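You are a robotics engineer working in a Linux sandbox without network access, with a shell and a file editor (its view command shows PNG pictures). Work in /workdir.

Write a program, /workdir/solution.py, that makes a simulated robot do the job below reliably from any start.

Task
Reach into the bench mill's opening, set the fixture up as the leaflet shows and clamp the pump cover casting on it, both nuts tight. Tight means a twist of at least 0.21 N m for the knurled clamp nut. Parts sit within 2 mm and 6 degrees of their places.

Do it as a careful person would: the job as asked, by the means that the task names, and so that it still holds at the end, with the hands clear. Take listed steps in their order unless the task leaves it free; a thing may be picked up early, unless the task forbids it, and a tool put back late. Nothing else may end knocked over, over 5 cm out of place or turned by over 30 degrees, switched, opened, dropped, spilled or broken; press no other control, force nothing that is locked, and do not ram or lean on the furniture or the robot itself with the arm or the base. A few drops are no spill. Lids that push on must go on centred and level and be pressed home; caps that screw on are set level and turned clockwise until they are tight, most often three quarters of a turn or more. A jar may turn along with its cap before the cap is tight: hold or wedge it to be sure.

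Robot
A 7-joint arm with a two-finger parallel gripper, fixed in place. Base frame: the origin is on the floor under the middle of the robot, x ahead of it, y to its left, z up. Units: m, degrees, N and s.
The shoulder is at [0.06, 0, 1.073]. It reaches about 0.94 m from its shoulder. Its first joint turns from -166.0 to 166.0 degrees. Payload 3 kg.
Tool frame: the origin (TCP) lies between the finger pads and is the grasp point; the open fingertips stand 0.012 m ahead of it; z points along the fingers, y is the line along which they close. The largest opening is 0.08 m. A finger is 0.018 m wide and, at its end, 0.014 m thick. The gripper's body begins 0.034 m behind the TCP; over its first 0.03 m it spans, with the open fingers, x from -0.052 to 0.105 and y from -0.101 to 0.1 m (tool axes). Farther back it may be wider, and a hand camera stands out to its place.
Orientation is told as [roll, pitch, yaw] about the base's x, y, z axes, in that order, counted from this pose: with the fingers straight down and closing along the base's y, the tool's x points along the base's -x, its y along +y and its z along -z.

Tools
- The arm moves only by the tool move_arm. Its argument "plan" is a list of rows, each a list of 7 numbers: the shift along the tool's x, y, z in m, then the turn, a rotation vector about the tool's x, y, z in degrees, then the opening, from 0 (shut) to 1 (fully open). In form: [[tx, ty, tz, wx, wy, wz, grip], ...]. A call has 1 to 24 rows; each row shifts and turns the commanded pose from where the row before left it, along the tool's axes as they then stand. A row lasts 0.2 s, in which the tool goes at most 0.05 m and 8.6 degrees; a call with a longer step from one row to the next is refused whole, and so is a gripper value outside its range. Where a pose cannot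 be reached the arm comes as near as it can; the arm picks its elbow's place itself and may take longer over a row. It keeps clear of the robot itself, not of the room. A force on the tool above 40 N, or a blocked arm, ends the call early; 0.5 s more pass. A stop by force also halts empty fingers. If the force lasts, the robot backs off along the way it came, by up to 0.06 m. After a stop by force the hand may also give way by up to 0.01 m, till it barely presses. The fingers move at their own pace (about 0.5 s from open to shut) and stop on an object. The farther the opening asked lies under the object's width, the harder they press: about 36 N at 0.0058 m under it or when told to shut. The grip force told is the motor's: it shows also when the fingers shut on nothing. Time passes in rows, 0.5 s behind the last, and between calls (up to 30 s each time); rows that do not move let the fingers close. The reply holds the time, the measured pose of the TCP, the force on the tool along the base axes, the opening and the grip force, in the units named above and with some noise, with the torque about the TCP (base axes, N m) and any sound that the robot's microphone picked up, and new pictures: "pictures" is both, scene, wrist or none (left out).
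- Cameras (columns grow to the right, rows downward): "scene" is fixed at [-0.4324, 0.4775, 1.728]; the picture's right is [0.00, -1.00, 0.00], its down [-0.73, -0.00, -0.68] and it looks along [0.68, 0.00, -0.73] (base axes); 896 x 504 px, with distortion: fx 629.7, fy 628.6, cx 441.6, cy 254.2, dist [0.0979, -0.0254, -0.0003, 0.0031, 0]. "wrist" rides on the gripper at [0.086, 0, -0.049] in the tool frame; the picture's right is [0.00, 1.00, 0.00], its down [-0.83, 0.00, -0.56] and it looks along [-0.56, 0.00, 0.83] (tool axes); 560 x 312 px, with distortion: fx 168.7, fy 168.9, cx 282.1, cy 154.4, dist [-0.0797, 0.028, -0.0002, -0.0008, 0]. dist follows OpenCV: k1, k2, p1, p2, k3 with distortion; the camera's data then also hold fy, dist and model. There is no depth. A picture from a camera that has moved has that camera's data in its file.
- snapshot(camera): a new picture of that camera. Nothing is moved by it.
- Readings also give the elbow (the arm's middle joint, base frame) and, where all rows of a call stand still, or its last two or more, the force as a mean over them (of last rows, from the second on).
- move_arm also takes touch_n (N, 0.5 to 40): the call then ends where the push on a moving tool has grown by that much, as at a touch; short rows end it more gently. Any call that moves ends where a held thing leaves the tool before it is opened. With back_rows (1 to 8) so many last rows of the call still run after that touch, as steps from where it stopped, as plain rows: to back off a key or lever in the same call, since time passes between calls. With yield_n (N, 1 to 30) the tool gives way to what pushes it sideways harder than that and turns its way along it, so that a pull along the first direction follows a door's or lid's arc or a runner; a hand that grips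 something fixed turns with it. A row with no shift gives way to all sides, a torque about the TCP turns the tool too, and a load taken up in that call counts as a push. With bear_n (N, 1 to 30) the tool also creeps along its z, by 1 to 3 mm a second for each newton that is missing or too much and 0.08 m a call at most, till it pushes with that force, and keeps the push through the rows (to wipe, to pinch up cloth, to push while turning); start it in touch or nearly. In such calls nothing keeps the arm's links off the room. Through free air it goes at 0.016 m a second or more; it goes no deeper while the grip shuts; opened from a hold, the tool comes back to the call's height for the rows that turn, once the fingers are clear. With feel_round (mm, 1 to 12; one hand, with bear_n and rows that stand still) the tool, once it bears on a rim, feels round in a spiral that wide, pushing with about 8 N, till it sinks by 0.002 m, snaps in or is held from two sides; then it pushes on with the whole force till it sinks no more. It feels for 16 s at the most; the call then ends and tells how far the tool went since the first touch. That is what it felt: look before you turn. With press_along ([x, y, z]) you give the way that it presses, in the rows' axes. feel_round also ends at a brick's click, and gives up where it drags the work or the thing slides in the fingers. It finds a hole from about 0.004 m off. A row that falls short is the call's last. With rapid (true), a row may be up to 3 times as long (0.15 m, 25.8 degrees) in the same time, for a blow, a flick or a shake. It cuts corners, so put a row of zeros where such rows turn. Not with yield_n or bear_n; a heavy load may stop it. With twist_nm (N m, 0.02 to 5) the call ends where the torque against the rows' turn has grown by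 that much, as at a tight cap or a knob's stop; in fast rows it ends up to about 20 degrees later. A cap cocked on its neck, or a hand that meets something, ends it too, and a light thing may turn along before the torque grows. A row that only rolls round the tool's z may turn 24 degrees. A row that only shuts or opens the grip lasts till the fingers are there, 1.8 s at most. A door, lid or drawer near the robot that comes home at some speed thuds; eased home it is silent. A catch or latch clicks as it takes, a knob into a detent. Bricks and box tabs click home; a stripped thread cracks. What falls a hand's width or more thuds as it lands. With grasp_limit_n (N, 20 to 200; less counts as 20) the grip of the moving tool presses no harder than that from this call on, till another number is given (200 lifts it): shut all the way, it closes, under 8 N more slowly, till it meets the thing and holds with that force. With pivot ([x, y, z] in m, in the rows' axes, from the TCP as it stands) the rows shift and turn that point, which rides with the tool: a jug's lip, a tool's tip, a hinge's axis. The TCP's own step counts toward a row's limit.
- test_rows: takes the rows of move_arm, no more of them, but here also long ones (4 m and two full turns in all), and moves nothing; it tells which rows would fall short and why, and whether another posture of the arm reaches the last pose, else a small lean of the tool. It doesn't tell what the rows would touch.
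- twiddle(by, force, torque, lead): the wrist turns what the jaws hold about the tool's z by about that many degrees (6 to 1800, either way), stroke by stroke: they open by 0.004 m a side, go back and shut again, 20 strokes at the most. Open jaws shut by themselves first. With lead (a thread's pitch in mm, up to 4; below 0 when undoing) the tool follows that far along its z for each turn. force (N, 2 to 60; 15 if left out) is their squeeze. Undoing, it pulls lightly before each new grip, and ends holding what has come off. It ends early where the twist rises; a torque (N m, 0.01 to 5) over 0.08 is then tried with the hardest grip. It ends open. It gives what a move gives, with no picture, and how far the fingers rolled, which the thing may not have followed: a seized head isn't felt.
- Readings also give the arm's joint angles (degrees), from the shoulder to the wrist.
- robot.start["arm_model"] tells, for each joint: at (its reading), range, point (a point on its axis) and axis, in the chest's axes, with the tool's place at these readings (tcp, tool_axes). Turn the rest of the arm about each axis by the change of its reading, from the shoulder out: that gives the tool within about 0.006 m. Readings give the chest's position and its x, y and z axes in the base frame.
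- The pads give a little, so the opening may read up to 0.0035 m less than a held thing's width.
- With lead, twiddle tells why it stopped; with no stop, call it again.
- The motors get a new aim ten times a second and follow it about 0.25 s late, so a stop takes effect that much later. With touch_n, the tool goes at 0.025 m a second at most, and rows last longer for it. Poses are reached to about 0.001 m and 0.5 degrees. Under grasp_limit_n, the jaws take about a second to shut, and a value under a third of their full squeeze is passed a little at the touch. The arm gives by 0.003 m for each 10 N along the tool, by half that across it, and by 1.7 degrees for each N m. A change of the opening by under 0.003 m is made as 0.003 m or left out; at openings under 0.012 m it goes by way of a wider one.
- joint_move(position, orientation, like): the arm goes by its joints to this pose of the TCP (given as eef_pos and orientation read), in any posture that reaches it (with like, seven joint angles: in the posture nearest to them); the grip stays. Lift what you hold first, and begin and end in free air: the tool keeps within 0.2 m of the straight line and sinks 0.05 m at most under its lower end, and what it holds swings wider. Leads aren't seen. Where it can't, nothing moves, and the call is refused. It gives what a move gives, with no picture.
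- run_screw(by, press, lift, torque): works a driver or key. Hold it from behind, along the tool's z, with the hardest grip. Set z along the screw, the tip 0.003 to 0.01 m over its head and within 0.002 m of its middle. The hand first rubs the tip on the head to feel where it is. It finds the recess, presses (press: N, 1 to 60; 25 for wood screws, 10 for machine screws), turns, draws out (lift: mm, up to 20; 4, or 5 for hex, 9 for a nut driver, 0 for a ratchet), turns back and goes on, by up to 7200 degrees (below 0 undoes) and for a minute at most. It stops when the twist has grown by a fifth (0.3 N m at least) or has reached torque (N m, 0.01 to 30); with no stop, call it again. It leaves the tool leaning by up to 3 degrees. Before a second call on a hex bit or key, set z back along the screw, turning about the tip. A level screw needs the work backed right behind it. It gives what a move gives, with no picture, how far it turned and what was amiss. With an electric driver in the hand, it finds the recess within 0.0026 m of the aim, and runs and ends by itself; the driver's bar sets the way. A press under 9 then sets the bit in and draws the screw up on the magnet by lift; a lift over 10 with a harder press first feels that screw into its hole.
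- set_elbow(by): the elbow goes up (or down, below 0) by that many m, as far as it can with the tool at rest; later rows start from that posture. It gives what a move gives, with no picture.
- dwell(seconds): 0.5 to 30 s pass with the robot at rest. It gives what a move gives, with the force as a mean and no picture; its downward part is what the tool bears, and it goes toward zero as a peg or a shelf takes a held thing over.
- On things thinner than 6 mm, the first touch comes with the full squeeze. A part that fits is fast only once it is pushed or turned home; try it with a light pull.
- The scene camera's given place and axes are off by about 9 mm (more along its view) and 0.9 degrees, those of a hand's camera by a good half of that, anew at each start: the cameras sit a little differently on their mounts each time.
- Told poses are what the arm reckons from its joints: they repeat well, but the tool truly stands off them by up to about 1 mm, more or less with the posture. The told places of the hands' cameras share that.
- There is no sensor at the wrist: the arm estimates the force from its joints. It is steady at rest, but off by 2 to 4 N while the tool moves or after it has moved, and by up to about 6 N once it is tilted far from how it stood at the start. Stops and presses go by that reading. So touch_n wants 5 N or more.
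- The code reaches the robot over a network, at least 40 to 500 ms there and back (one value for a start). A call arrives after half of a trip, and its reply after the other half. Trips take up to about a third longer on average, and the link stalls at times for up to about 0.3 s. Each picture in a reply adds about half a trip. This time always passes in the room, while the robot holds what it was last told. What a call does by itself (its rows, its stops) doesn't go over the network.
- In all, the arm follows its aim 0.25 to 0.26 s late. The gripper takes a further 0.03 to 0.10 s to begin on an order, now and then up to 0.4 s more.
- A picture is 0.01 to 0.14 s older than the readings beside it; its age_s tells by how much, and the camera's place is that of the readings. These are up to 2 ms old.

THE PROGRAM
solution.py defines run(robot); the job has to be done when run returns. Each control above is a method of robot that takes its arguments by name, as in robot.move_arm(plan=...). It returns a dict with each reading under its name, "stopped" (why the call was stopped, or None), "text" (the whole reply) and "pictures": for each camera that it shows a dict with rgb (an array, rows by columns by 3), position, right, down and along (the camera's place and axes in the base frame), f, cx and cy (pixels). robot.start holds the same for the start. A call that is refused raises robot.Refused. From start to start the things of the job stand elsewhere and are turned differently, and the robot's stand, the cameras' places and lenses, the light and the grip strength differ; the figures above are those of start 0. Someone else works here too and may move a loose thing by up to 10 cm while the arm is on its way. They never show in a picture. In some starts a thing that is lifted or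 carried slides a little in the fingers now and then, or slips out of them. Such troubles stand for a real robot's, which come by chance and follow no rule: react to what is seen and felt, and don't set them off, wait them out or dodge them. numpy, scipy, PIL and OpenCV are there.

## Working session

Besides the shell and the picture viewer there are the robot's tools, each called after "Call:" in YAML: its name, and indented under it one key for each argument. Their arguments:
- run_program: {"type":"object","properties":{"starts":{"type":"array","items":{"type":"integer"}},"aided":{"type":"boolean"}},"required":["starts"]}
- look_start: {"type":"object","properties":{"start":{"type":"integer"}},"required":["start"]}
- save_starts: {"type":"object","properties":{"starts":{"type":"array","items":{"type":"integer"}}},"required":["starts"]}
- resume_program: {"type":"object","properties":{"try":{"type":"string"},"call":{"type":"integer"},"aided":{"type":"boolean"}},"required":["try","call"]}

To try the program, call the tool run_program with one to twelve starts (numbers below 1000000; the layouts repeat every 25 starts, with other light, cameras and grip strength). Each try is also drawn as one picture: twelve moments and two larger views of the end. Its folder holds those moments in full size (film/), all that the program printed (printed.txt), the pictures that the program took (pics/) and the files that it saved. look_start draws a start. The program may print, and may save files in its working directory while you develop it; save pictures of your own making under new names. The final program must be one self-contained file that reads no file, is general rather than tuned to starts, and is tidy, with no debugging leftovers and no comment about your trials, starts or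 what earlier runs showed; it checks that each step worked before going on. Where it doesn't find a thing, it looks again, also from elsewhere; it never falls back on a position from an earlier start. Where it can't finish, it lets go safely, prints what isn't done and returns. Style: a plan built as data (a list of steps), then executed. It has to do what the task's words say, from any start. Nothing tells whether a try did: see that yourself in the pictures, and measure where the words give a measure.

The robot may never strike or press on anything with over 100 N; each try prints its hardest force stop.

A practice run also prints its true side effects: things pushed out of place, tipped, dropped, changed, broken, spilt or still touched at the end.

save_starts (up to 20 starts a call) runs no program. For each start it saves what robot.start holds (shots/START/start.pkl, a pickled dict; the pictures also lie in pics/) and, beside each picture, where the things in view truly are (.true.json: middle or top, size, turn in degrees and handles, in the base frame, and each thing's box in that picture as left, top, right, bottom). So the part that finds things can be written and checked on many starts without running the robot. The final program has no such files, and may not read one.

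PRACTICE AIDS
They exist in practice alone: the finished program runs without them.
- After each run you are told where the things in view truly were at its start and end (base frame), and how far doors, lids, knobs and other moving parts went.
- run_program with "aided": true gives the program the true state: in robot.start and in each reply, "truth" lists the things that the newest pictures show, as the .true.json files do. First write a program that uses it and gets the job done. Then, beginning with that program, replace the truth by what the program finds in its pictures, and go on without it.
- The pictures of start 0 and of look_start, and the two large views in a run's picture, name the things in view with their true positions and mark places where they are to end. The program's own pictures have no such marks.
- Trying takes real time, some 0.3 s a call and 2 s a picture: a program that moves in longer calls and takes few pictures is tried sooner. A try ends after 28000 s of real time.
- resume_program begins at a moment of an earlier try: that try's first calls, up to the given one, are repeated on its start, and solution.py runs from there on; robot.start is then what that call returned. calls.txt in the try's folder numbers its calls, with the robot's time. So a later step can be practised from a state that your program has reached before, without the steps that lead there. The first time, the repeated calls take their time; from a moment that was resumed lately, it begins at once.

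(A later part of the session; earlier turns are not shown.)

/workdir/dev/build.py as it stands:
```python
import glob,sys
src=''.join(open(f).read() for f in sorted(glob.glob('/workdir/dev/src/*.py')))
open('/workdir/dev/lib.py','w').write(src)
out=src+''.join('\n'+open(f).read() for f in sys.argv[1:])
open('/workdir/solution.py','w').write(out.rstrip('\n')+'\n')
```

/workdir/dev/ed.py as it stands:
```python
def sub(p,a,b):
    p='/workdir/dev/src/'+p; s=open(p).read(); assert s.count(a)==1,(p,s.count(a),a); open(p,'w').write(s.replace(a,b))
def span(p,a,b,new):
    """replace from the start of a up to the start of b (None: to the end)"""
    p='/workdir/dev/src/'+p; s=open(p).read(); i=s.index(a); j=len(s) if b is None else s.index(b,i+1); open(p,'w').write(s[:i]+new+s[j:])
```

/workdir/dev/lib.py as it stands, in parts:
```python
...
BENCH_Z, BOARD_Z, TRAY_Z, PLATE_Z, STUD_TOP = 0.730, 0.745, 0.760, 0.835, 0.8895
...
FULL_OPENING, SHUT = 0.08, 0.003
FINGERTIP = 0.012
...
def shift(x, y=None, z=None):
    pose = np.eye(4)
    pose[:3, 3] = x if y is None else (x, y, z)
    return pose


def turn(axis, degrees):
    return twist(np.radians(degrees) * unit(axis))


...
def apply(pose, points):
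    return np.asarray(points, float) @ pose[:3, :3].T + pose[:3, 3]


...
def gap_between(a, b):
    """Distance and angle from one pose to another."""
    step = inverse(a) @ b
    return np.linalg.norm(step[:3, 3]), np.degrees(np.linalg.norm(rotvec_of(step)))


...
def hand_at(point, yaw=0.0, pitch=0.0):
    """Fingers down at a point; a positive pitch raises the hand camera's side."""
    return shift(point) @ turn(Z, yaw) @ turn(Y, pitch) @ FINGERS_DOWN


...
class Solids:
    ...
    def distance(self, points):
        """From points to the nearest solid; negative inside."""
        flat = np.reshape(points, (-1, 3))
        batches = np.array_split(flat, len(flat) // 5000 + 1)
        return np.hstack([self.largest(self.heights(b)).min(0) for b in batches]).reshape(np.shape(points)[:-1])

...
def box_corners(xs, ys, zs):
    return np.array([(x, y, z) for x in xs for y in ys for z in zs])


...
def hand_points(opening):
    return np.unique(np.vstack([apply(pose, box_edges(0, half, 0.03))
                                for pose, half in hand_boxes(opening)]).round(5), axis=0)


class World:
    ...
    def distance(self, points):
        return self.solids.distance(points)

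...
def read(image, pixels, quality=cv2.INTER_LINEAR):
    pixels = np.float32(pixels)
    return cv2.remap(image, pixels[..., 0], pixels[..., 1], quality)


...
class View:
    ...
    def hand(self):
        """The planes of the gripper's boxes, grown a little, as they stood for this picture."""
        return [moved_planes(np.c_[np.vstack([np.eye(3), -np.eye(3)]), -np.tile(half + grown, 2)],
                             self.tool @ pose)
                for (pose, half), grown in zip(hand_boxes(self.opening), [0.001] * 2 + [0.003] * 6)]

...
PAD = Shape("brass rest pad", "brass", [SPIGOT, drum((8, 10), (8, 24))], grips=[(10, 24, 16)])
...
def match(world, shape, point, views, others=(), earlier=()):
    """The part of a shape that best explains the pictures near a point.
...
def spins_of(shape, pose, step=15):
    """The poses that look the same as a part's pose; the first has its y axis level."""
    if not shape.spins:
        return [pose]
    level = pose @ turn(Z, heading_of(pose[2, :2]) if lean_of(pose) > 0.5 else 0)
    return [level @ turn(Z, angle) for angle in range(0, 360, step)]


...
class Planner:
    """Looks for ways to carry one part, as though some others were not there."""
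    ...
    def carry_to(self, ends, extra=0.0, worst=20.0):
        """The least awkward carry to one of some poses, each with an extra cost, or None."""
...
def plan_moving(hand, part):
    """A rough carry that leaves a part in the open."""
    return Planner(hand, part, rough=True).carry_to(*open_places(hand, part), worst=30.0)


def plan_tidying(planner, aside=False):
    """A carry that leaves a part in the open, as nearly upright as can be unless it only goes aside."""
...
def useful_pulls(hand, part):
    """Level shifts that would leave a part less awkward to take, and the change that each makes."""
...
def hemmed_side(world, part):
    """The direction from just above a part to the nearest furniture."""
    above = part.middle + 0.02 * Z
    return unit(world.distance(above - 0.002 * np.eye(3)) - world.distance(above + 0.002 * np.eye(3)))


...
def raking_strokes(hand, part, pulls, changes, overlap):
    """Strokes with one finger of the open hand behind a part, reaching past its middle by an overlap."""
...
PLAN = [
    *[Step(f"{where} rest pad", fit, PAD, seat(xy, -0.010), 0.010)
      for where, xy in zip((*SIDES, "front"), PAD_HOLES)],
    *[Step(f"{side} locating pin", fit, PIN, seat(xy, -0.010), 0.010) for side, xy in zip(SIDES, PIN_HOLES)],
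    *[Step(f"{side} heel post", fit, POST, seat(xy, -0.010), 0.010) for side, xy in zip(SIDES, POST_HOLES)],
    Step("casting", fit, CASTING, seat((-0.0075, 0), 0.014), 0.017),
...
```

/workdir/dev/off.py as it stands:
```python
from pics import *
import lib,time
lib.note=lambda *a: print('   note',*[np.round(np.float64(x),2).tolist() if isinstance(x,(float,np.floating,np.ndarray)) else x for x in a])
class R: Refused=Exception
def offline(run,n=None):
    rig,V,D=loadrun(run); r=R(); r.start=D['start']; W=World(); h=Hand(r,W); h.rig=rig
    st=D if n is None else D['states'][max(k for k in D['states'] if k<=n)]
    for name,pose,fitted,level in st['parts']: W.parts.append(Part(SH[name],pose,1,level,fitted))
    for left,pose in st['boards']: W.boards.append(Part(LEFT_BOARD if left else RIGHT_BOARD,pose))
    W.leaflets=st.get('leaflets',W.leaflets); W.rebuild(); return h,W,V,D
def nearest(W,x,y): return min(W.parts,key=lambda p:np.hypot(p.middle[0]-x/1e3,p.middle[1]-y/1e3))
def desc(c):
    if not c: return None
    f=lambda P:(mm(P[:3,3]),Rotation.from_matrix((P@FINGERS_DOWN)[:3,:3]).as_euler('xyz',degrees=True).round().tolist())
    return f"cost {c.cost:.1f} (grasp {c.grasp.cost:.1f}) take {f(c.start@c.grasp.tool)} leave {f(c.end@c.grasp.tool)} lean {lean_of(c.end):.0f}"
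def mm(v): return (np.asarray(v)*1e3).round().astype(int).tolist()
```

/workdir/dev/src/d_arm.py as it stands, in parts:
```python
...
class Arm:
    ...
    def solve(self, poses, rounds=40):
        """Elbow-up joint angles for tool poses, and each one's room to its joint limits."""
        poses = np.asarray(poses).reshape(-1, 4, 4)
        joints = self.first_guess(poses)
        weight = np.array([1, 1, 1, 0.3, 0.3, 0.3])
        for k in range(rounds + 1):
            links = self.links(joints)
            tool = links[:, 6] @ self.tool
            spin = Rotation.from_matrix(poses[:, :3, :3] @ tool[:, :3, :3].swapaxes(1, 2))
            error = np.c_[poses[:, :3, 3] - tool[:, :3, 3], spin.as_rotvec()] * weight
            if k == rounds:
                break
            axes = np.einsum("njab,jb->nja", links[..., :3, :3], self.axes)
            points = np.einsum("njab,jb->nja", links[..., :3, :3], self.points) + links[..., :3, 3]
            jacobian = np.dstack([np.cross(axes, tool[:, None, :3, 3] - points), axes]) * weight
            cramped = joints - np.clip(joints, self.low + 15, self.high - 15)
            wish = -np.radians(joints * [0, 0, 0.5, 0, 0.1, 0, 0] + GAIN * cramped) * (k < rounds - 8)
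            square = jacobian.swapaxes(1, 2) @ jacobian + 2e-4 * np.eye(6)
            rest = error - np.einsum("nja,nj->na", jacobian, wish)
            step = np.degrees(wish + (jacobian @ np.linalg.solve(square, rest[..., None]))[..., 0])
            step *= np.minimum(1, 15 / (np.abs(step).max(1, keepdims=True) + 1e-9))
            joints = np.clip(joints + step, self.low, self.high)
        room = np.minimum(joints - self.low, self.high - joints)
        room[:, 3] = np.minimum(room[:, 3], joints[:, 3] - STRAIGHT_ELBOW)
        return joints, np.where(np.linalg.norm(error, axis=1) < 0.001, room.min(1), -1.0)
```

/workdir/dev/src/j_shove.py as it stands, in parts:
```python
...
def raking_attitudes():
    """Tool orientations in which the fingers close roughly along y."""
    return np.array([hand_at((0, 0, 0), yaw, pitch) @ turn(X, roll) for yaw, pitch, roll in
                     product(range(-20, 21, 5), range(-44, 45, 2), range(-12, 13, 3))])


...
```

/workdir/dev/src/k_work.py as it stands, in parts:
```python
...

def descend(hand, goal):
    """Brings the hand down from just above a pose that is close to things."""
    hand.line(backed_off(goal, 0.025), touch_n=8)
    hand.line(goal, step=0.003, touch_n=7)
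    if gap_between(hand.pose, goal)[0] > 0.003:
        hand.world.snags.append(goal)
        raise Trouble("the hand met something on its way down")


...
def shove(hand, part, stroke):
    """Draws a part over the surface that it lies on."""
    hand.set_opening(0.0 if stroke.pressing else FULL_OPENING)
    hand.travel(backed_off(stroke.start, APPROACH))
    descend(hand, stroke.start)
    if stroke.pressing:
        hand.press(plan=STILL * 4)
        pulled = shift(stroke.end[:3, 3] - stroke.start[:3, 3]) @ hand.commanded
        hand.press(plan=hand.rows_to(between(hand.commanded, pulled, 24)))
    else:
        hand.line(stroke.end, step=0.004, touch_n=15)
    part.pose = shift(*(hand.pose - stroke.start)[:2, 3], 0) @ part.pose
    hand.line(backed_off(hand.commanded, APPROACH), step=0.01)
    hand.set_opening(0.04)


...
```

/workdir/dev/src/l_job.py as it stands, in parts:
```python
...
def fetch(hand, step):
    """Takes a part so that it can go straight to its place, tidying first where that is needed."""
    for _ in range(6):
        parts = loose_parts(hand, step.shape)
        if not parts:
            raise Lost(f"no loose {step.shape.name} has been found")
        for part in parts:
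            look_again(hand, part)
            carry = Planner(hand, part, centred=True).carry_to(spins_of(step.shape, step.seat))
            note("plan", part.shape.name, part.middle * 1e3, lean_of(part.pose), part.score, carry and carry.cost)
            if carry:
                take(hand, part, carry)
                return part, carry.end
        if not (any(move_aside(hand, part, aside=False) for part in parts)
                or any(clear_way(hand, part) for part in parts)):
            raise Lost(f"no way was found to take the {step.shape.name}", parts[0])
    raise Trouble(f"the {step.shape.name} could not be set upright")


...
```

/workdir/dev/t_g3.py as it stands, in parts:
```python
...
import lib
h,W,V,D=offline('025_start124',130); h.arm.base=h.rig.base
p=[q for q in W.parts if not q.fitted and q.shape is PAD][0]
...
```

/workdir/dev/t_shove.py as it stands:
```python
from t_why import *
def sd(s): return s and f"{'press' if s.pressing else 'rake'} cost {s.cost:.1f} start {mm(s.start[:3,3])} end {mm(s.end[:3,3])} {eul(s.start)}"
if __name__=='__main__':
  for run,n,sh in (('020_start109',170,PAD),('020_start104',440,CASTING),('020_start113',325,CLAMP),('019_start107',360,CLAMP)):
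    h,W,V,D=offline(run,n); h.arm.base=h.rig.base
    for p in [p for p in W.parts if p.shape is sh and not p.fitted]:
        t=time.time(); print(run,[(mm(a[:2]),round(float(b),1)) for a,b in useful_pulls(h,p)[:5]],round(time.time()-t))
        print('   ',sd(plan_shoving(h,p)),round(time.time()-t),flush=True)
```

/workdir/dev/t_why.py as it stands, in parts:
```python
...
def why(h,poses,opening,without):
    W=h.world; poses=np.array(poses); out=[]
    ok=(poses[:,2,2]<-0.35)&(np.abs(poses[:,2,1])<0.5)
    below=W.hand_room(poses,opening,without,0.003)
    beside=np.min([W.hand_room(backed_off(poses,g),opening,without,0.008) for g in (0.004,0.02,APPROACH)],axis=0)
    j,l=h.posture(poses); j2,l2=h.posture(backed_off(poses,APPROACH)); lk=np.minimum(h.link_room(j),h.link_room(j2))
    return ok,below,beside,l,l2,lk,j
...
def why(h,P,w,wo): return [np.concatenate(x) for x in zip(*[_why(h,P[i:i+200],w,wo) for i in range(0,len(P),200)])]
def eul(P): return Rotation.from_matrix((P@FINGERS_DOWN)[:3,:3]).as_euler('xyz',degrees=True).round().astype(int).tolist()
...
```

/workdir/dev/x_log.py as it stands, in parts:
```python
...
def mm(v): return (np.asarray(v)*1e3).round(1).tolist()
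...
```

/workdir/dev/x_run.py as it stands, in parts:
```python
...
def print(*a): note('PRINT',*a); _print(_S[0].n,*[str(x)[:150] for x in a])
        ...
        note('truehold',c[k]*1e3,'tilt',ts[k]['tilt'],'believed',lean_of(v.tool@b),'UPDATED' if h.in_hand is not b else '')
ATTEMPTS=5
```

```bash
cd /workdir/dev; cat > t_g4.py <<'EOF'
from t_shove import *
import lib
lib.GAIN=5
h,W,V,D=offline('025_start124',130); h.arm.base=h.rig.base
p=[q for q in W.parts if not q.fitted and q.shape is PAD][0]
p.pose=shift(0.1645,0.2330,BENCH_Z)
A=np.array([hand_at((0, 0, 0), yaw, pitch) @ turn(X, roll) for yaw, pitch, roll in product((0,), range(-50, 51, 2), range(-27, 28, 3))])
side=hemmed_side(W,p)
for heading in (-169,-175,180,169):
  ahead=apply(turn(Z,heading),X)
  for finger in (1,-1):
    tip = box_corners((-0.009, 0.009), [finger * FULL_OPENING / 2], [FINGERTIP])
    for o,z in ((0.002,0.748),):
        b=p.middle+o*side-0.01*ahead
        poses = turn(Z,heading+90*finger)@A
        corners = tip @ poses[:, :3, :3].swapaxes(1, 2)
        leading = (corners @ side > (corners @ side).max(1, keepdims=True) - 0.0005)[..., None]
        poses[:, :3, 3] = np.r_[b[:2],z] - (corners * leading).sum(1) / leading.sum(1)
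        ok,below,beside,l,l2,lk,j=why(h,poses,0.08,())
        k=np.argmax(np.minimum(below,beside)); P=poses[k]
        own=apply(P,hand_points(0.08)); d=W.distance(own)
        print(heading,finger,mm(P[:3,3]),eul(P),'below %.1f beside %.1f lim %.0f link %.0f'%(below[k]*1e3,beside[k]*1e3,l[k],lk[k]*1e3),j[k].round().tolist(),mm(own[d.argmin()]),mm(d.min()))
EOF
python t_g4.py
```

```text
-169 1 [134, 240, 759] [-6, -24, -79] below 1.9 beside 2.2 lim -4 link 24 [30.0, 85.0, -13.0, 24.0, -8.0, 84.0, 110.0] [230, 288, 772] 3
-169 -1 [133, 240, 755] [3, 32, 101] below 1.9 beside 2.0 lim 3 link 41 [31.0, 83.0, -5.0, 31.0, -24.0, 82.0, -64.0] [227, 292, 768] 2
-175 1 [133, 242, 754] [0, -30, -85] below 2.2 beside 2.2 lim -1 link 28 [20.0, 83.0, 27.0, 34.0, -55.0, 84.0, -209.0] [231, 286, 773] 3
-175 -1 [133, 242, 753] [0, 32, 95] below 2.2 beside 1.5 lim -1 link 43 [31.0, 85.0, -7.0, 26.0, -22.0, 83.0, -59.0] [231, 287, 771] 2
180 1 [135, 245, 758] [-3, -22, -90] below 2.2 beside 2.4 lim -1 link 10 [19.0, 84.0, 26.0, 28.0, -45.0, 85.0, -209.0] [238, 275, 776] 2
180 -1 [135, 243, 760] [3, 12, 90] below 2.2 beside 2.3 lim 22 link -15 [25.0, 71.0, -2.0, 50.0, -9.0, 67.0, -61.0] [134, 193, 885] 2
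169 1 [139, 250, 761] [-6, -18, -101] below 2.4 beside 2.5 lim -1 link -9 [19.0, 80.0, 18.0, 34.0, -29.0, 84.0, -209.0] [154, 209, 816] 4
169 -1 [138, 248, 760] [3, 10, 79] below 0.5 beside 0.5 lim 16 link -20 [24.0, 74.0, -1.0, 44.0, -6.0, 70.0, -52.0] [126, 195, 884] 0
```

```bash
cd /workdir/dev; cat > t_g5.py <<'EOF'
from t_shove import *
import lib
lib.GAIN=3
h,W,V,D=offline('025_start124',130); h.arm.base=h.rig.base
p=[q for q in W.parts if not q.fitted and q.shape is PAD][0]
A=np.array([hand_at((0, 0, 0), yaw, pitch) @ turn(X, roll) for yaw, pitch, roll in product((-5,0,5), range(-50, 51, 2), range(-18, 19, 3))])
lib.raking_attitudes=lambda:A
for xy in ((0.1645,0.233),(0.14,0.228),(0.13,0.226),(0.12,0.224),(0.11,0.222),(0.12,0.216)):
  p.pose=shift(*xy,BENCH_Z); t=time.time()
  print(xy,desc(Planner(h,p,centred=True).carry_to(spins_of(PAD,PLAN[2].seat))),'|',desc(plan_tidying(Planner(h,p))),'|',desc(plan_moving(h,p)))
  pulls,ch=useful_pulls(h,p)
  for o in (0.008,0.004,0,-0.004):
    S=[s for s in raking_strokes(h,p,pulls,ch,o) if np.isfinite(s.cost)]
    if S: print('    ',o,len(S),sd(min(S,key=lambda s:s.cost,default=None)),round(time.time()-t),flush=True)
EOF
python t_g5.py
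```

```text
(0.1645, 0.233) None | None | None
     0.004 35 rake cost 12.8 start [134, 239, 752] end [84, 239, 749] [-3, -24, -85] 19
     0 45 rake cost 10.8 start [134, 245, 748] end [109, 245, 748] [0, -18, -90] 32
     -0.004 66 rake cost 9.0 start [134, 249, 748] end [109, 249, 745] [0, -16, -90] 46
(0.14, 0.228) cost 8.6 (grasp 4.1) take ([138, 236, 756], [-0.0, -30.0, -75.0]) leave ([-47, -8, 851], [0.0, -30.0, 75.0]) lean 0 | cost 8.2 (grasp 3.1) take ([138, 236, 750], [-0.0, -30.0, -75.0]) leave ([12, 350, 766], [0.0, -30.0, 0.0]) lean 0 | None
     0.004 2 rake cost 22.3 start [108, 234, 750] end [83, 234, 747] [-3, 50, 95] 17
     0 27 rake cost 9.4 start [111, 240, 756] end [31, 240, 756] [-9, -24, -85] 25
     -0.004 32 rake cost 8.6 start [111, 244, 756] end [31, 244, 756] [-9, -22, -85] 34
(0.13, 0.226) None | cost 22.0 (grasp 4.5) take ([128, 234, 752], [-0.0, 50.0, 105.0]) leave ([16, 357, 768], [-0.0, 50.0, 120.0]) lean 0 | None
     0.004 11 rake cost 19.5 start [99, 234, 749] end [74, 234, 749] [-6, 50, 90] 17
     0 22 rake cost 11.8 start [101, 238, 756] end [21, 238, 756] [-9, -24, -85] 25
     -0.004 42 rake cost 9.6 start [101, 242, 756] end [51, 242, 753] [-9, -22, -85] 36
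(0.12, 0.224) cost 8.8 (grasp 5.7) take ([118, 232, 756], [0.0, 55.0, 105.0]) leave ([-52, 4, 851], [0.0, 55.0, 150.0]) lean 0 | cost 8.7 (grasp 4.8) take ([118, 232, 752], [0.0, 55.0, 105.0]) leave ([16, 357, 768], [-0.0, 55.0, 120.0]) lean 0 | cost 8.4 (grasp 2.0) take ([119, 228, 750], [-11.0, -34.0, -70.0]) leave ([16, 349, 765], [-11.0, -34.0, 20.0]) lean 0
     0 16 rake cost 11.1 start [92, 238, 757] end [67, 238, 757] [-12, -26, -85] 34
     -0.004 41 rake cost 9.6 start [92, 241, 758] end [42, 241, 758] [-12, -24, -85] 48
(0.11, 0.222) cost 8.6 (grasp 5.7) take ([108, 230, 756], [0.0, 55.0, 105.0]) leave ([-52, 4, 851], [0.0, 55.0, 150.0]) lean 0 | cost 8.5 (grasp 4.8) take ([108, 230, 752], [0.0, 55.0, 105.0]) leave ([16, 357, 768], [-0.0, 55.0, 120.0]) lean 0 | None
     0.008 2 rake cost 18.0 start [79, 227, 755] end [54, 227, 752] [-3, 30, 90] 12
     0 8 rake cost 14.3 start [82, 236, 757] end [57, 236, 757] [-12, -26, -85] 20
     -0.004 23 rake cost 10.1 start [83, 240, 759] end [33, 240, 759] [-15, -24, -85] 27
(0.12, 0.216) None | None | None
```

```bash
cd /workdir/dev; python - <<'EOF'
from ed import *
sub('d_arm.py','GAIN * cramped','3 * cramped')
sub('j_shove.py','product(range(-20, 21, 5), range(-44, 45, 2), range(-12, 13, 3))','product((-5, 0, 5), range(-50, 51, 2), range(-18, 19, 3))')
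EOF
python build.py x_log.py x_run.py
```

```text
(no output)
```

Call:
run_program:
  starts: [124,109,116,118,119,120]
  aided: true

```text
start 124: the program ran to its end; ended at 1135 s after 508 calls; force stops 0; side effects: none; picture: runs/026_start124/film.png
truly, at the start (base frame, m): brass rest pad middle [0.407, 0.34, 0.742], turned -44.0 degrees; brass rest pad middle [0.793, 0.272, 0.742], turned -38.0 degrees; brass rest pad middle [0.517, 0.507, 0.742], turned 176.0 degrees; locating pin middle [0.39, 0.488, 0.75], turned -127.0 degrees; heel post middle [0.583, 0.278, 0.755], turned -13.0 degrees; strap clamp middle [0.48, -0.255, 0.751], turned 106.0 degrees; thick washer middle [0.463, 0.39, 0.755], turned 0.0 degrees; locating pin middle [0.401, 0.105, 0.75], turned -64.0 degrees; heel post middle [0.43, 0.199, 0.75], turned 174.0 degrees; strap clamp middle [0.552, -0.34, 0.751], turned 128.0 degrees; thick washer middle [0.463, 0.33, 0.755], turned 0.0 degrees; pump cover casting middle [0.707, -0.34, 0.745], turned 63.0 degrees; knurled clamp nut middle [0.396, -0.308, 0.739], turned -101.0 degrees; knurled clamp nut middle [0.436, -0.173, 0.739], turned 172.0 degrees; parts board middle [0.548, 0.36, 0.743], turned -90.0 degrees
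truly, at the end (base frame, m): locating pin middle [0.59, 0.076, 0.845], turned -99.0 degrees; heel post middle [0.626, -0.076, 0.845], turned 138.0 degrees; strap clamp middle [0.627, 0.127, 0.863], turned 90.0 degrees; locating pin middle [0.59, 0.004, 0.846], turned -179.0 degrees; heel post middle [0.626, 0.156, 0.845], turned -99.0 degrees; strap clamp middle [0.626, -0.047, 0.863], turned -90.0 degrees; pump cover casting middle [0.616, 0.041, 0.864], turned -90.0 degrees; knurled clamp nut middle [0.626, -0.046, 0.883], turned -137.0 degrees; knurled clamp nut middle [0.626, 0.126, 0.883], turned 12.0 degrees; parts board middle [0.493, -0.275, 0.737], turned -90.0 degrees; parts board middle [0.548, 0.361, 0.743], turned -90.0 degrees
91 right rest pad: the brass rest pad is no longer where it was
505 The fixture is set up and the casting is clamped.

start 109: the program ran to its end; ended at 994 s after 517 calls; force stops 0; side effects: none; picture: runs/026_start109/film.png
truly, at the start (base frame, m): brass rest pad middle [0.054, 0.721, 0.742], turned 147.0 degrees; brass rest pad middle [0.361, 0.72, 0.742], turned -26.0 degrees; brass rest pad middle [0.245, 0.399, 0.742], turned 107.0 degrees; locating pin middle [0.171, 0.506, 0.75], turned -164.0 degrees; heel post middle [0.108, 0.512, 0.75], turned -141.0 degrees; strap clamp middle [0.465, 0.178, 0.736], turned 64.0 degrees; thick washer middle [0.087, 0.638, 0.755], turned 45.0 degrees; locating pin middle [0.276, 0.359, 0.75], turned -141.0 degrees; heel post middle [0.284, 0.431, 0.75], turned -69.0 degrees; strap clamp middle [0.687, 0.169, 0.748], turned -36.0 degrees; thick washer middle [0.13, 0.596, 0.755], turned 45.0 degrees; pump cover casting middle [0.714, 0.278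, 0.745], turned -45.0 degrees; knurled clamp nut middle [0.544, 0.104, 0.743], turned 135.0 degrees
truly, at the end (base frame, m): brass rest pad middle [0.413, 0.542, 0.837], turned -131.0 degrees; brass rest pad middle [0.172, 0.533, 0.738], turned -30.0 degrees; brass rest pad middle [0.486, 0.47, 0.837], turned -179.0 degrees; locating pin middle [0.221, 0.704, 0.765], turned -11.0 degrees; heel post middle [-0.025, 0.711, 0.75], turned -150.0 degrees; strap clamp middle [0.465, 0.178, 0.736], turned 64.0 degrees; thick washer middle [0.087, 0.638, 0.755], turned 45.0 degrees; locating pin middle [0.276, 0.359, 0.75], turned -141.0 degrees; heel post middle [0.284, 0.431, 0.75], turned -69.0 degrees; strap clamp middle [0.687, 0.169, 0.748], turned -36.0 degrees; thick washer middle [0.159, 0.666, 0.747], turned 34.0 degrees; pump cover casting middle [0.714, 0.278, 0.745], turned -45.0 degrees; knurled clamp nut middle [0.544, 0.104, 0.743], turned 135.0 degrees; knurled clamp nut middle [0.754, 0.368, 0.739], turned 10.0 degrees; parts board middle [0.585, 0.184, 0.737], turned -41.0 degrees; parts board middle [0.168, 0.677, 0.743], turned -45.0 degrees
134 front rest pad: the hand met something on its way down
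162 front rest pad: the brass rest pad is no longer where it was
225 front rest pad: the hand met something on its way down
252 front rest pad: the brass rest pad is no longer where it was
514 front rest pad: the brass rest pad could not be set upright
514 Stopped: the brass rest pad could not be set upright. Not done: front rest pad, left locating pin, right locating pin, left heel post, right heel post

start 116: the program ran to its end; ended at 1298 s after 601 calls; force stops 0; side effects: none; picture: runs/026_start116/film.png
truly, at the start (base frame, m): brass rest pad middle [0.276, 0.613, 0.747], turned -30.0 degrees; brass rest pad middle [0.108, 0.66, 0.747], turned 2.0 degrees; brass rest pad middle [0.146, 0.738, 0.742], turned 135.0 degrees; locating pin middle [-0.002, 0.599, 0.75], turned -120.0 degrees; heel post middle [0.233, 0.549, 0.75], turned -145.0 degrees; thick washer middle [0.052, 0.532, 0.755], turned 45.0 degrees; locating pin middle [0.065, 0.677, 0.75], turned 164.0 degrees; heel post middle [0.056, 0.725, 0.75], turned 60.0 degrees; strap clamp middle [0.375, 0.156, 0.736], turned -92.0 degrees; thick washer middle [0.094, 0.49, 0.755], turned 45.0 degrees; pump cover casting middle [0.705, 0.176, 0.745], turned -138.0 degrees; knurled clamp nut middle [0.541, 0.136, 0.754], turned 96.0 degrees; knurled clamp nut middle [0.63, 0.005, 0.739], turned 157.0 degrees
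truly, at the end (base frame, m): locating pin middle [0.414, 0.35, 0.846], turned -43.0 degrees; heel post middle [0.496, 0.318, 0.845], turned 10.0 degrees; strap clamp middle [0.353, 0.462, 0.863], turned 135.0 degrees; thick washer middle [0.475, 0.339, 0.871], turned 133.0 degrees; locating pin middle [0.364, 0.401, 0.846], turned -161.0 degrees; heel post middle [0.332, 0.482, 0.845], turned 153.0 degrees; strap clamp middle [0.475, 0.339, 0.863], turned -45.0 degrees; thick washer middle [0.353, 0.461, 0.871], turned 66.0 degrees; pump cover casting middle [0.408, 0.394, 0.864], turned -45.0 degrees; knurled clamp nut middle [0.354, 0.461, 0.883], turned -22.0 degrees; knurled clamp nut middle [0.475, 0.339, 0.883], turned 24.0 degrees; parts board middle [0.532, 0.073, 0.737], turned -45.0 degrees; parts board middle [0.133, 0.571, 0.743], turned -45.0 degrees
254 casting: the pump cover casting is no longer where it was
598 The fixture is set up and the casting is clamped.

start 118: the program ran to its end; ended at 1467 s after 632 calls; force stops 0; side effects: none; picture: runs/026_start118/film.png
truly, at the start (base frame, m): brass rest pad middle [0.018, 0.549, 0.742], turned -179.0 degrees; brass rest pad middle [0.19, 0.384, 0.742], turned 57.0 degrees; brass rest pad middle [0.147, 0.741, 0.742], turned -111.0 degrees; locating pin middle [0.176, 0.438, 0.75], turned -98.0 degrees; heel post middle [0.253, 0.344, 0.75], turned -161.0 degrees; strap clamp middle [0.588, -0.031, 0.736], turned -49.0 degrees; thick washer middle [0.087, 0.568, 0.755], turned 45.0 degrees; locating pin middle [0.304, 0.616, 0.75], turned 92.0 degrees; heel post middle [0.15, 0.792, 0.75], turned -65.0 degrees; thick washer middle [0.129, 0.525, 0.755],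 turned 45.0 degrees; pump cover casting middle [0.729, 0.283, 0.745], turned -22.0 degrees; knurled clamp nut middle [0.604, 0.021, 0.744], turned -60.0 degrees; knurled clamp nut middle [0.67, 0.177, 0.739], turned -108.0 degrees
truly, at the end (base frame, m): locating pin middle [0.399, 0.435, 0.846], turned 40.0 degrees; heel post middle [0.532, 0.353, 0.845], turned -16.0 degrees; strap clamp middle [0.388, 0.498, 0.863], turned 135.0 degrees; thick washer middle [0.51, 0.374, 0.871], turned 127.0 degrees; locating pin middle [0.45, 0.385, 0.846], turned 34.0 degrees; heel post middle [0.368, 0.518, 0.845], turned 163.0 degrees; strap clamp middle [0.511, 0.374, 0.863], turned -45.0 degrees; thick washer middle [0.389, 0.496, 0.871], turned 74.0 degrees; pump cover casting middle [0.443, 0.429, 0.864], turned -43.0 degrees; knurled clamp nut middle [0.511, 0.375, 0.883], turned 2.0 degrees; knurled clamp nut middle [0.389, 0.496, 0.883], turned 162.0 degrees; parts board middle [0.578, 0.119, 0.737], turned -45.0 degrees; parts board middle [0.168, 0.607, 0.743], turned -45.0 degrees
629 The fixture is set up and the casting is clamped.

start 119: the program ran to its end; ended at 1221 s after 499 calls; force stops 0; side effects: none; picture: runs/026_start119/film.png
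truly, at the start (base frame, m): brass rest pad middle [0.07, 0.765, 0.742], turned 47.0 degrees; brass rest pad middle [0.018, 0.715, 0.742], turned -5.0 degrees; brass rest pad middle [0.175, 0.496, 0.742], turned 8.0 degrees; locating pin middle [0.017, 0.597, 0.75], turned 95.0 degrees; heel post middle [0.058, 0.718, 0.739], turned 43.0 degrees; strap clamp middle [0.448, 0.204, 0.736], turned 109.0 degrees; thick washer middle [0.089, 0.631, 0.755], turned 42.0 degrees; locating pin middle [0.169, 0.817, 0.75], turned -177.0 degrees; heel post middle [0.239, 0.468, 0.75], turned 166.0 degrees; strap clamp middle [0.597, 0.182, 0.751], turned 46.0 degrees; thick washer middle [0.129, 0.587, 0.755], turned 42.0 degrees; pump cover casting middle [0.747, 0.34, 0.745], turned 111.0 degrees; knurled clamp nut middle [0.638, 0.101, 0.739], turned 168.0 degrees; knurled clamp nut middle [0.713, 0.133, 0.739], turned -81.0 degrees
truly, at the end (base frame, m): brass rest pad middle [0.414, 0.542, 0.837], turned 68.0 degrees; locating pin middle [0.398, 0.506, 0.846], turned 122.0 degrees; heel post middle [0.532, 0.424, 0.845], turned -10.0 degrees; strap clamp middle [0.511, 0.444, 0.863], turned -46.0 degrees; thick washer middle [0.51, 0.446, 0.871], turned 128.0 degrees; locating pin middle [0.449, 0.455, 0.846], turned -124.0 degrees; heel post middle [0.368, 0.588, 0.845], turned 110.0 degrees; strap clamp middle [0.388, 0.567, 0.863], turned 135.0 degrees; thick washer middle [0.389, 0.567, 0.871], turned 68.0 degrees; pump cover casting middle [0.443, 0.498, 0.864], turned -45.0 degrees; knurled clamp nut middle [0.389, 0.567, 0.883], turned 40.0 degrees; knurled clamp nut middle [0.511, 0.445, 0.883], turned 68.0 degrees; parts board middle [0.172, 0.665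, 0.743], turned -48.0 degrees; parts board middle [0.586, 0.185, 0.737], turned -46.0 degrees
496 The fixture is set up and the casting is clamped.

start 120: the program ran to its end; ended at 1226 s after 547 calls; force stops 0; side effects: none; picture: runs/026_start120/film.png
truly, at the start (base frame, m): brass rest pad middle [0.164, 0.376, 0.742], turned -80.0 degrees; brass rest pad middle [-0.001, 0.515, 0.742], turned 140.0 degrees; brass rest pad middle [0.183, 0.341, 0.742], turned 149.0 degrees; locating pin middle [0.046, 0.579, 0.75], turned -52.0 degrees; heel post middle [0.373, 0.627, 0.75], turned -105.0 degrees; strap clamp middle [0.742, 0.05, 0.736], turned -39.0 degrees; thick washer middle [0.087, 0.497, 0.755], turned 45.0 degrees; locating pin middle [0.004, 0.471, 0.737], turned 133.0 degrees; heel post middle [0.329, 0.592, 0.75], turned 110.0 degrees; strap clamp middle [0.465, 0.025, 0.736], turned -37.0 degrees; thick washer middle [0.129, 0.455, 0.755], turned 45.0 degrees; pump cover casting middle [0.714, 0.222, 0.745], turned 50.0 degrees; knurled clamp nut middle [0.322, 0.155, 0.739], turned 15.0 degrees; knurled clamp nut middle [0.765, 0.143, 0.739], turned -128.0 degrees
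truly, at the end (base frame, m): locating pin middle [0.399, 0.365, 0.845], turned -22.0 degrees; heel post middle [0.368, 0.447, 0.845], turned -76.0 degrees; strap clamp middle [0.388, 0.427, 0.863], turned 135.0 degrees; strap clamp middle [0.512, 0.304, 0.863], turned -45.0 degrees; thick washer middle [0.389, 0.426, 0.871], turned 65.0 degrees; pump cover casting middle [0.443, 0.358, 0.864], turned -45.0 degrees; knurled clamp nut middle [0.389, 0.426, 0.883], turned 71.0 degrees; knurled clamp nut middle [0.511, 0.304, 0.883], turned -172.0 degrees; parts board middle [0.578, 0.048, 0.737], turned -45.0 degrees; parts board middle [0.168, 0.536, 0.743], turned -45.0 degrees
120 front rest pad: the brass rest pad is no longer where it was
544 The fixture is set up and the casting is clamped.
```

```bash
cd /workdir/dev; cat t_end.py; python t_end.py 026; grep -h "# seat" ../runs/026*/calls.log | awk '{n=NF; print}' | python -c "
import sys,re,collections,numpy as np
d=collections.defaultdict(list)
for l in sys.stdin:
    m=re.match(r'\s*# seat (.*?) (-?[\d.]+) \[(.*)\] ([\d.]+) (\w+)',l); d[m[1]].append((float(m[2]),np.linalg.norm(eval(m[3])),float(m[4])))
for k,v in d.items(): v=np.array(v); print(k,len(v),'score',v[:,0].min(),np.median(v[:,0]),'dist',v[:,1].max().round(1),'lean',v[:,2].max())
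"; ./lg 026_start109 100 520 150 | grep "#" | cut -c1-150
```

```text
from off import *
import sys
for run in [r.split('/')[-1] for a in sys.argv[1:] for r in sorted(glob.glob(f'/workdir/runs/{a}*'))]:
    rig,V,D=loadrun(run); last={}
    for n in sorted(V):
        for t in V[n].truth or []:
            p=tpos(rig,t)
            if t['name'] in SH and p[2]>0.83 and abs(p[1])<0.14:
                k=min((s for s in PLAN if s.shape.name==t['name'] and s.action is fit),key=lambda s:np.linalg.norm(s.seat[:2,3]-p[:2]))
                c=apply(k.seat,(k.shape.corners.min(0)+k.shape.corners.max(0))/2)
                if np.linalg.norm(p-c)<0.01: last[k.name]=(p-c,(t['yaw']+heading_of(rig.base[:,0])-heading_of(k.seat[:,0])+45)%90-45,k.shape)
    print(run,' '.join(f"{k.split()[-1][:4]}({d[0]*1e3:.1f},{d[1]*1e3:.1f}{'' if s.spins else ',%.0f'%a})" for k,(d,a,s) in last.items()))
026_start109 pad(-0.8,-0.1) pad(-0.4,-0.6)
026_start116 pad(-0.1,-1.2) pad(-0.2,-1.0) pad(0.3,-1.7) pin(1.2,-1.0) pin(0.4,-0.4) post(-0.1,-1.1) post(-0.3,-1.1) cast(1.0,-1.0,-0) clam(0.6,-1.1,-0) clam(-0.3,-0.4,-0) wash(-0.1,-0.8) wash(-0.3,-1.4) stud(0.6,-1.5) stud(-0.3,-1.4)
026_start118 pad(0.2,-0.1) pad(-0.7,-0.7) pad(-0.2,0.0) pin(-0.6,-0.6) pin(-0.0,-0.0) post(0.3,-0.1) post(-0.8,-0.7) cast(-0.1,0.1,2) clam(0.2,0.6,-0) clam(-0.8,-0.0,-0) wash(-0.5,-0.5) wash(-1.5,-0.3) stud(-0.5,-0.5) stud(-0.1,-0.3)
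026_start119 pad(0.5,-0.0) pad(0.7,0.1) pad(0.3,-0.0) pin(-0.2,0.8) pin(-0.1,0.6) post(0.4,0.0) post(0.8,0.1) cast(-0.3,-0.6,0) clam(-0.3,0.0,0) clam(0.0,0.1,-1) wash(0.4,0.3) wash(0.7,1.2) stud(0.4,0.3) stud(0.7,-0.2)
026_start120 pad(-0.2,-0.3) pad(-0.1,-0.1) pad(-0.4,-0.3) pin(-0.2,-0.2) pin(-0.2,-0.3) post(-0.2,-0.3) post(-0.1,-0.2) cast(-0.3,-0.1,0) clam(-0.2,0.5,0) clam(0.6,-0.2,0) wash(-0.2,0.0) wash(-0.1,-0.5) stud(-0.2,0.0) stud(-0.1,-0.5)
026_start124 pad(-0.3,-1.6) pad(0.1,-1.6) pad(-0.1,-1.8) pin(-0.3,-1.8) pin(0.1,-1.8) post(-0.6,-1.6) post(0.4,-1.6) cast(-0.4,-0.6,0) clam(0.5,-1.6,0) clam(0.3,-1.6,0) wash(-0.5,-0.6) wash(0.3,-0.6) stud(-0.5,-1.6) stud(0.3,-1.6)
brass rest pad 17 score 0.39 0.57 dist 1.3 lean 0.0
locating pin 10 score 0.38 0.58 dist 0.9 lean 0.0
heel post 10 score 0.38 0.525 dist 1.2 lean 0.0
pump cover casting 5 score 0.34 0.45 dist 1.5 lean 0.0
strap clamp 10 score 0.32 0.395 dist 1.3 lean 0.0
thick washer 10 score 0.51 0.595 dist 1.1 lean 0.0
knurled clamp nut 20 score 0.46 0.58 dist 1.7 lean 0.0
   # last 1.0 0.57 0.59
   # hold brass rest pad 0.61 [0.44,0.13,0.14,0.12] 0.37
   # truehold [0.89,0.81,-0.06] tilt 0 believed 0.14 
   # seat brass rest pad 0.57 [-0.4,-0.07,0.0] 0.0 False
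   # STEP front rest pad cpu 45.11
   # plan brass rest pad [89.72,213.51,742.0] 0.0 0.62 None
   # tidy None None None None False 13.31
   # PRINT front rest pad: the hand met something on its way down
   # plan brass rest pad [89.59,213.81,742.0] 0.0 0.66 None
   # tidy None None None None False 19.0
   # PRINT front rest pad: the brass rest pad is no longer where it was
   # leaflet [191.98,291.87] 15.96 0.61 0.42
   # stock casting[26,-348]/0/0.59 clamp[-222,-243]/0/0.65 clamp[-72,-406]/18/0.55 nut[-219,-351]/64/0.59 nut[116,-313]/0/0.66 post[-237,246]/0/0.54 p
   # plan brass rest pad [64.38,212.1,738.0] 90.0 0.45 None
   # tidy None None None None False 10.24
   # PRINT front rest pad: the hand met something on its way down
   # plan brass rest pad [64.57,213.51,738.0] 90.0 0.46 None
   # tidy None None None None False 16.67
   # PRINT front rest pad: the brass rest pad is no longer where it was
   # leaflet [192.8,292.28] 15.94 0.64 0.42
   # stock casting[27,-349]/0/0.57 clamp[-223,-244]/0/0.60 clamp[-72,-407]/17/0.56 nut[-219,-352]/63/0.58 nut[116,-314]/0/0.62 post[-236,246]/0/0.65 p
   # plan brass rest pad [-4.96,212.61,738.0] 90.0 0.41 None
   # tidy None None None None False 6.07
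   # plan brass rest pad [-83.21,213.72,738.0] 90.0 0.38 None
   # tidy None None None None False 4.99
   # plan brass rest pad [-131.02,213.68,738.0] 90.0 0.54 None
   # tidy None None None None None None
   # tidy False 0.0 1.81 0.0 False False
   # last 1.0 0.55 0.87
   # plan brass rest pad [-130.98,213.41,738.0] 90.0 0.53 None
   # tidy None None None None None None
   # tidy False 0.0 2.88 0.0 False False
   # last 1.0 0.4 0.8
   # plan brass rest pad [-131.13,213.74,738.0] 90.0 0.51 None
   # tidy None None None None None None
   # tidy False 0.0 1.83 0.0 False False
   # last 1.0 0.58 1.25
   # plan brass rest pad [-130.89,213.86,738.0] 90.0 0.52 None
   # tidy None None None None False 3.12
   # PRINT front rest pad: the brass rest pad could not be set upright
   # PRINT Stopped: the brass rest pad could not be set upright. Not done: front rest pad,left locating pin,right locating pin,left heel post,right he
```

```bash
cd /workdir/dev; (./lg 026_start109 128 135; ./lg 026_start109 146 153;  ./lg 026_start109 220 226; ./lg 026_start109 238 244) | cut -c1-200; grep -E "^(133|134|224|225) " ../runs/026_start109/calls.log | cut -c1-330; cat t_touch.py
```

```text
128 {plan: 1} p=[12.0,280.2,826.5] o=[0.0,-14.8,-40.1] F=[-0.6,0.9,1.0] gap=80.2 
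129 J p=[-57.9,315.6,846.9] o=[0.1,-15.0,-40.1] F=[0.3,0.7,-0.9] gap=80.2 
130 J p=[-14.6,271.8,818.4] o=[-6.0,27.9,84.9] F=[-0.7,-0.4,0.8] gap=80.2 
131 J p=[55.5,236.5,798.5] o=[-5.9,27.9,84.9] F=[0.2,1.3,-1.5] gap=80.2 
132 {plan: 3,touch_n: 10} p=[55.5,225.0,798.3] o=[-6.1,27.9,84.8] F=[0.7,1.3,0.5] gap=80.2 
133 {plan: 1,touch_n: 8} p=[57.8,225.0,779.3] o=[-6.1,27.9,84.8] F=[-0.9,-0.2,2.7] gap=80.2 
134 {plan: 9,touch_n: 7} p=[60.6,225.4,756.4] o=[-6.4,27.8,84.6] F=[-3.5,-1.2,4.4] gap=80.2 
   # PRINT front rest pad: the hand met something on its way down
135 {plan: 1} p=[60.5,225.4,756.4] o=[-6.4,27.9,84.6] F=[-3.0,-1.1,4.2] gap=80.2 
146 J p=[-58.4,250.5,884.3] o=[0.1,-14.9,-0.3] F=[-0.6,1.2,0.8] gap=80.2 
147 J p=[-99.6,260.8,881.7] o=[0.1,-0.2,0.0] F=[-0.8,1.1,-0.9] gap=80.2 
148 J p=[-14.9,272.1,818.8] o=[-6.1,27.9,85.0] F=[0.1,2.3,1.3] gap=80.2 
149 J p=[55.1,237.0,798.6] o=[-6.1,27.8,84.9] F=[1.0,2.1,-0.9] gap=80.2 
150 {plan: 3,touch_n: 10} p=[55.6,225.3,798.4] o=[-6.2,27.8,84.9] F=[-0.8,2.3,0.9] gap=80.2 
151 {plan: 1,touch_n: 8} p=[57.3,225.7,779.1] o=[-6.2,27.8,84.9] F=[-0.9,1.5,-0.1] gap=80.2 
152 {plan: 9,touch_n: 7} p=[59.5,225.4,756.0] o=[-6.2,27.8,84.9] F=[-0.2,0.6,0.8] gap=80.2 STOP 9 touch
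153 {plan: 21,touch_n: 15} p=[-20.4,225.1,750.8] o=[-5.9,28.2,85.1] F=[-0.7,1.0,1.4] gap=80.2 
220 J p=[-31.3,256.9,969.7] o=[0.2,32.1,90.0] F=[0.0,1.7,0.1] gap=80.2 
221 J p=[38.5,222.0,949.9] o=[0.2,32.0,89.9] F=[-0.6,0.6,1.2] gap=80.2 
222 {plan: 24,touch_n: 10} p=[38.1,222.7,833.1] o=[0.1,32.1,89.9] F=[-0.7,-0.3,0.7] gap=80.2 
223 {plan: 8,touch_n: 10} p=[38.0,222.9,793.5] o=[0.1,32.1,89.9] F=[1.1,-0.1,-0.2] gap=80.2 
224 {plan: 1,touch_n: 8} p=[39.0,222.4,774.4] o=[0.1,32.1,89.9] F=[-0.8,1.5,0.5] gap=80.2 
225 {plan: 9,touch_n: 7} p=[39.0,223.8,750.9] o=[-0.2,32.1,89.7] F=[-0.3,2.3,3.9] gap=80.2 
   # PRINT front rest pad: the hand met something on its way down
226 {plan: 1} p=[38.4,223.2,750.9] o=[0.1,32.3,90.0] F=[-0.6,2.7,2.5] gap=80.2 
238 J p=[38.3,223.6,949.1] o=[0.0,32.0,89.9] F=[-1.3,1.8,0.1] gap=80.2 
239 {plan: 24,touch_n: 10} p=[38.3,223.3,832.5] o=[-0.1,32.1,89.9] F=[0.8,2.2,1.4] gap=80.2 
240 {plan: 8,touch_n: 10} p=[38.5,224.1,794.0] o=[-0.1,32.0,89.9] F=[0.0,3.0,-0.8] gap=80.2 
241 {plan: 1,touch_n: 8} p=[38.3,224.3,773.5] o=[-0.1,32.0,89.9] F=[-0.5,1.3,0.3] gap=80.2 
242 {plan: 9,touch_n: 7} p=[39.3,225.0,750.7] o=[-0.5,32.0,89.6] F=[-0.8,0.3,0.9] gap=80.2 STOP 9 touch
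243 {plan: 21,touch_n: 15} p=[-40.7,224.2,750.0] o=[-0.1,32.1,90.0] F=[2.3,2.6,2.3] gap=80.2 
244 {plan: 5} p=[-41.3,223.1,793.7] o=[0.3,32.1,90.1] F=[0.0,0.0,-1.0] gap=80.2 
133 move_arm {'plan': 1, 'touch_n': 8} t=222 p=[57.8, 225.0, 779.3] o=[-6.1, 27.9, 84.8] F=[-0.9, -0.2, 2.7] M=[0.18, -0.05, -0.04] gap=80.2 
134 move_arm {'plan': 9, 'touch_n': 7} t=224 p=[60.6, 225.4, 756.4] o=[-6.4, 27.8, 84.6] F=[-3.5, -1.2, 4.4] M=[-0.0, -0.2, -0.14] gap=80.2 
224 move_arm {'plan': 1, 'touch_n': 8} t=375 p=[39.0, 222.4, 774.4] o=[0.1, 32.1, 89.9] F=[-0.8, 1.5, 0.5] M=[-0.01, -0.1, -0.14] gap=80.2 
225 move_arm {'plan': 9, 'touch_n': 7} t=378 p=[39.0, 223.8, 750.9] o=[-0.2, 32.1, 89.7] F=[-0.3, 2.3, 3.9] M=[-0.11, 0.06, 0.0] gap=80.2 
from off import *
import re
names=['pad+','pad-','k1+','k2+','k1-','k2-','body1','body2','body3','conn','flange','bracket','cam']
for r in sorted(sum((glob.glob(f'/workdir/runs/{a}*') for a in sys.argv[1:]),[])):
    run=r.split('/')[-1]; h=None
    for l in open(r+'/calls.log'):
        m=re.match(r"(\d+) move_arm \{'plan': \d+, 'touch_n': (7|8|10|15)\} t=\d+ p=(\[.*?\]) o=(\[.*?\]) .* gap=(\S+) (STOP)?",l)
        if not m: continue
        p,o=np.array(eval(m[3]))/1e3,eval(m[4])
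        if not m[6] and not(0.2<abs(p[1])<0.3 and p[2]<0.78 and p[0]>-0.1): continue
        if h is None: h,W,V,D=offline(run)
        P=shift(p); P[:3,:3]=Rotation.from_euler('xyz',o,degrees=True).as_matrix(); P=P@FINGERS_DOWN
        best=[]
        for (pose,half),nm in zip(hand_boxes(float(m[5])/1e3),names):
            pts=apply(P@pose,box_edges(0,half,0.002)); d=W.distance(pts); k=d.argmin()
            q=apply(inverse(P@pose),W.rims); e=box_distance(q,0,half); j=e.argmin()
            best.append((min(d[k],e[j]),nm,pts[k] if d[k]<e[j] else W.rims[j]))
        best.sort(key=lambda b:b[0]); wall=[b for b in best if b[2][2]>0.79][0]
        if m[6] or wall[0]<0.006: print(run[-12:],m[1],'STOP' if m[6] else '    ',mm(p),np.round(o).astype(int).tolist(),'%.1f %s %s'%(best[0][0]*1e3,best[0][1],mm(best[0][2])),'| wall %.1f %s %s tool %s'%(wall[0]*1e3,wall[1],mm(wall[2]),mm(apply(inverse(P),wall[2]))))
```

```bash
cd /workdir/dev; python t_touch.py 026 022_start116 | cut -c1-220 | head -40
```

```text
022_start116 168 STOP [54, 246, 764] [0, 15, 79] 3.4 cam [27, 192, 851] | wall 3.4 cam [27, 192, 851] tool [79, 16, -68]
022_start116 205 STOP [54, 249, 767] [3, 29, 82] 5.4 cam [65, 191, 862] | wall 5.4 cam [65, 191, 862] tool [95, -16, -58]
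022_start116 216 STOP [56, 245, 768] [2, 14, 92] 3.2 bracket [66, 207, 860] | wall 3.2 bracket [66, 207, 860] tool [59, -7, -80]
022_start116 230 STOP [56, 253, 764] [6, 31, 70] 5.1 cam [65, 210, 861] | wall 5.1 cam [65, 210, 861] tool [82, -16, -66]
022_start116 244      [54, 250, 763] [0, 35, 103] 3.2 pad+ [41, 248, 748] | wall 3.9 cam [82, 203, 865] tool [101, -16, -53]
022_start116 349      [-22, 234, 762] [0, 15, 95] 3.7 pad- [0, 242, 749] | wall 4.7 cam [-30, 148, 840] tool [101, 16, -53]
022_start116 405      [5, -274, 772] [0, 30, -131] 2.3 body1 [-71, -207, 812] | wall 2.3 body1 [-71, -207, 812] tool [21, -101, -34]
022_start116 406      [6, -274, 747] [0, 30, -131] 2.0 pad+ [16, -285, 732] | wall 4.7 body2 [-75, -210, 808] tool [27, -104, -55]
026_start109 134      [61, 225, 756] [-6, 28, 85] 2.5 bracket [57, 207, 857] | wall 2.5 bracket [57, 207, 857] tool [63, -7, -80]
026_start109 152 STOP [60, 225, 756] [-6, 28, 85] 2.3 bracket [56, 207, 857] | wall 2.3 bracket [56, 207, 857] tool [63, -7, -80]
026_start109 225      [39, 224, 751] [0, 32, 90] 1.7 cam [36, 193, 851] | wall 1.7 cam [36, 193, 851] tool [79, 3, -68]
026_start109 242 STOP [39, 225, 751] [0, 32, 90] 0.7 cam [38, 194, 850] | wall 0.7 cam [38, 194, 850] tool [79, 1, -68]
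026_start109 407      [-31, 221, 750] [0, 22, 90] 2.4 cam [-15, 147, 837] | wall 2.4 cam [-15, 147, 837] tool [101, -16, -53]
026_start116 94      [55, 244, 765] [2, 15, 81] 2.4 bracket [59, 206, 857] | wall 2.4 bracket [59, 206, 857] tool [59, -7, -80]
026_start120 260      [130, 248, 760] [0, -20, -76] 4.5 conn [121, 209, 819] | wall 4.5 conn [121, 209, 819] tool [-53, -18, -44]
026_start120 297 STOP [76, 242, 767] [0, 20, 89] 3.7 cam [59, 191, 858] | wall 3.7 cam [59, 191, 858] tool [79, 16, -68]
026_start124 282      [-44, 237, 769] [1, 10, 90] 4.3 cam [-26, 147, 839] | wall 4.3 cam [-26, 147, 839] tool [101, -16, -53]
```

```bash
cd /workdir/dev; python - <<'EOF'
from ed import *
sub('k_work.py','def descend(hand, goal):','def descend(hand, goal, leeway=0.003):')
sub('k_work.py','if gap_between(hand.pose, goal)[0] > 0.003:','if gap_between(hand.pose, goal)[0] > leeway:')
sub('k_work.py','    descend(hand, stroke.start)\n','    descend(hand, stroke.start, leeway=0.005)\n')
sub('l_job.py','''    for _ in range(6):
        parts = loose_parts''','''    for _ in range(10):
        parts = loose_parts''')
s=open('x_run.py').read().replace('ATTEMPTS=5','ATTEMPTS=7'); open('x_run.py','w').write(s)
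EOF
python build.py x_log.py x_run.py
```

```text
(no output)
```

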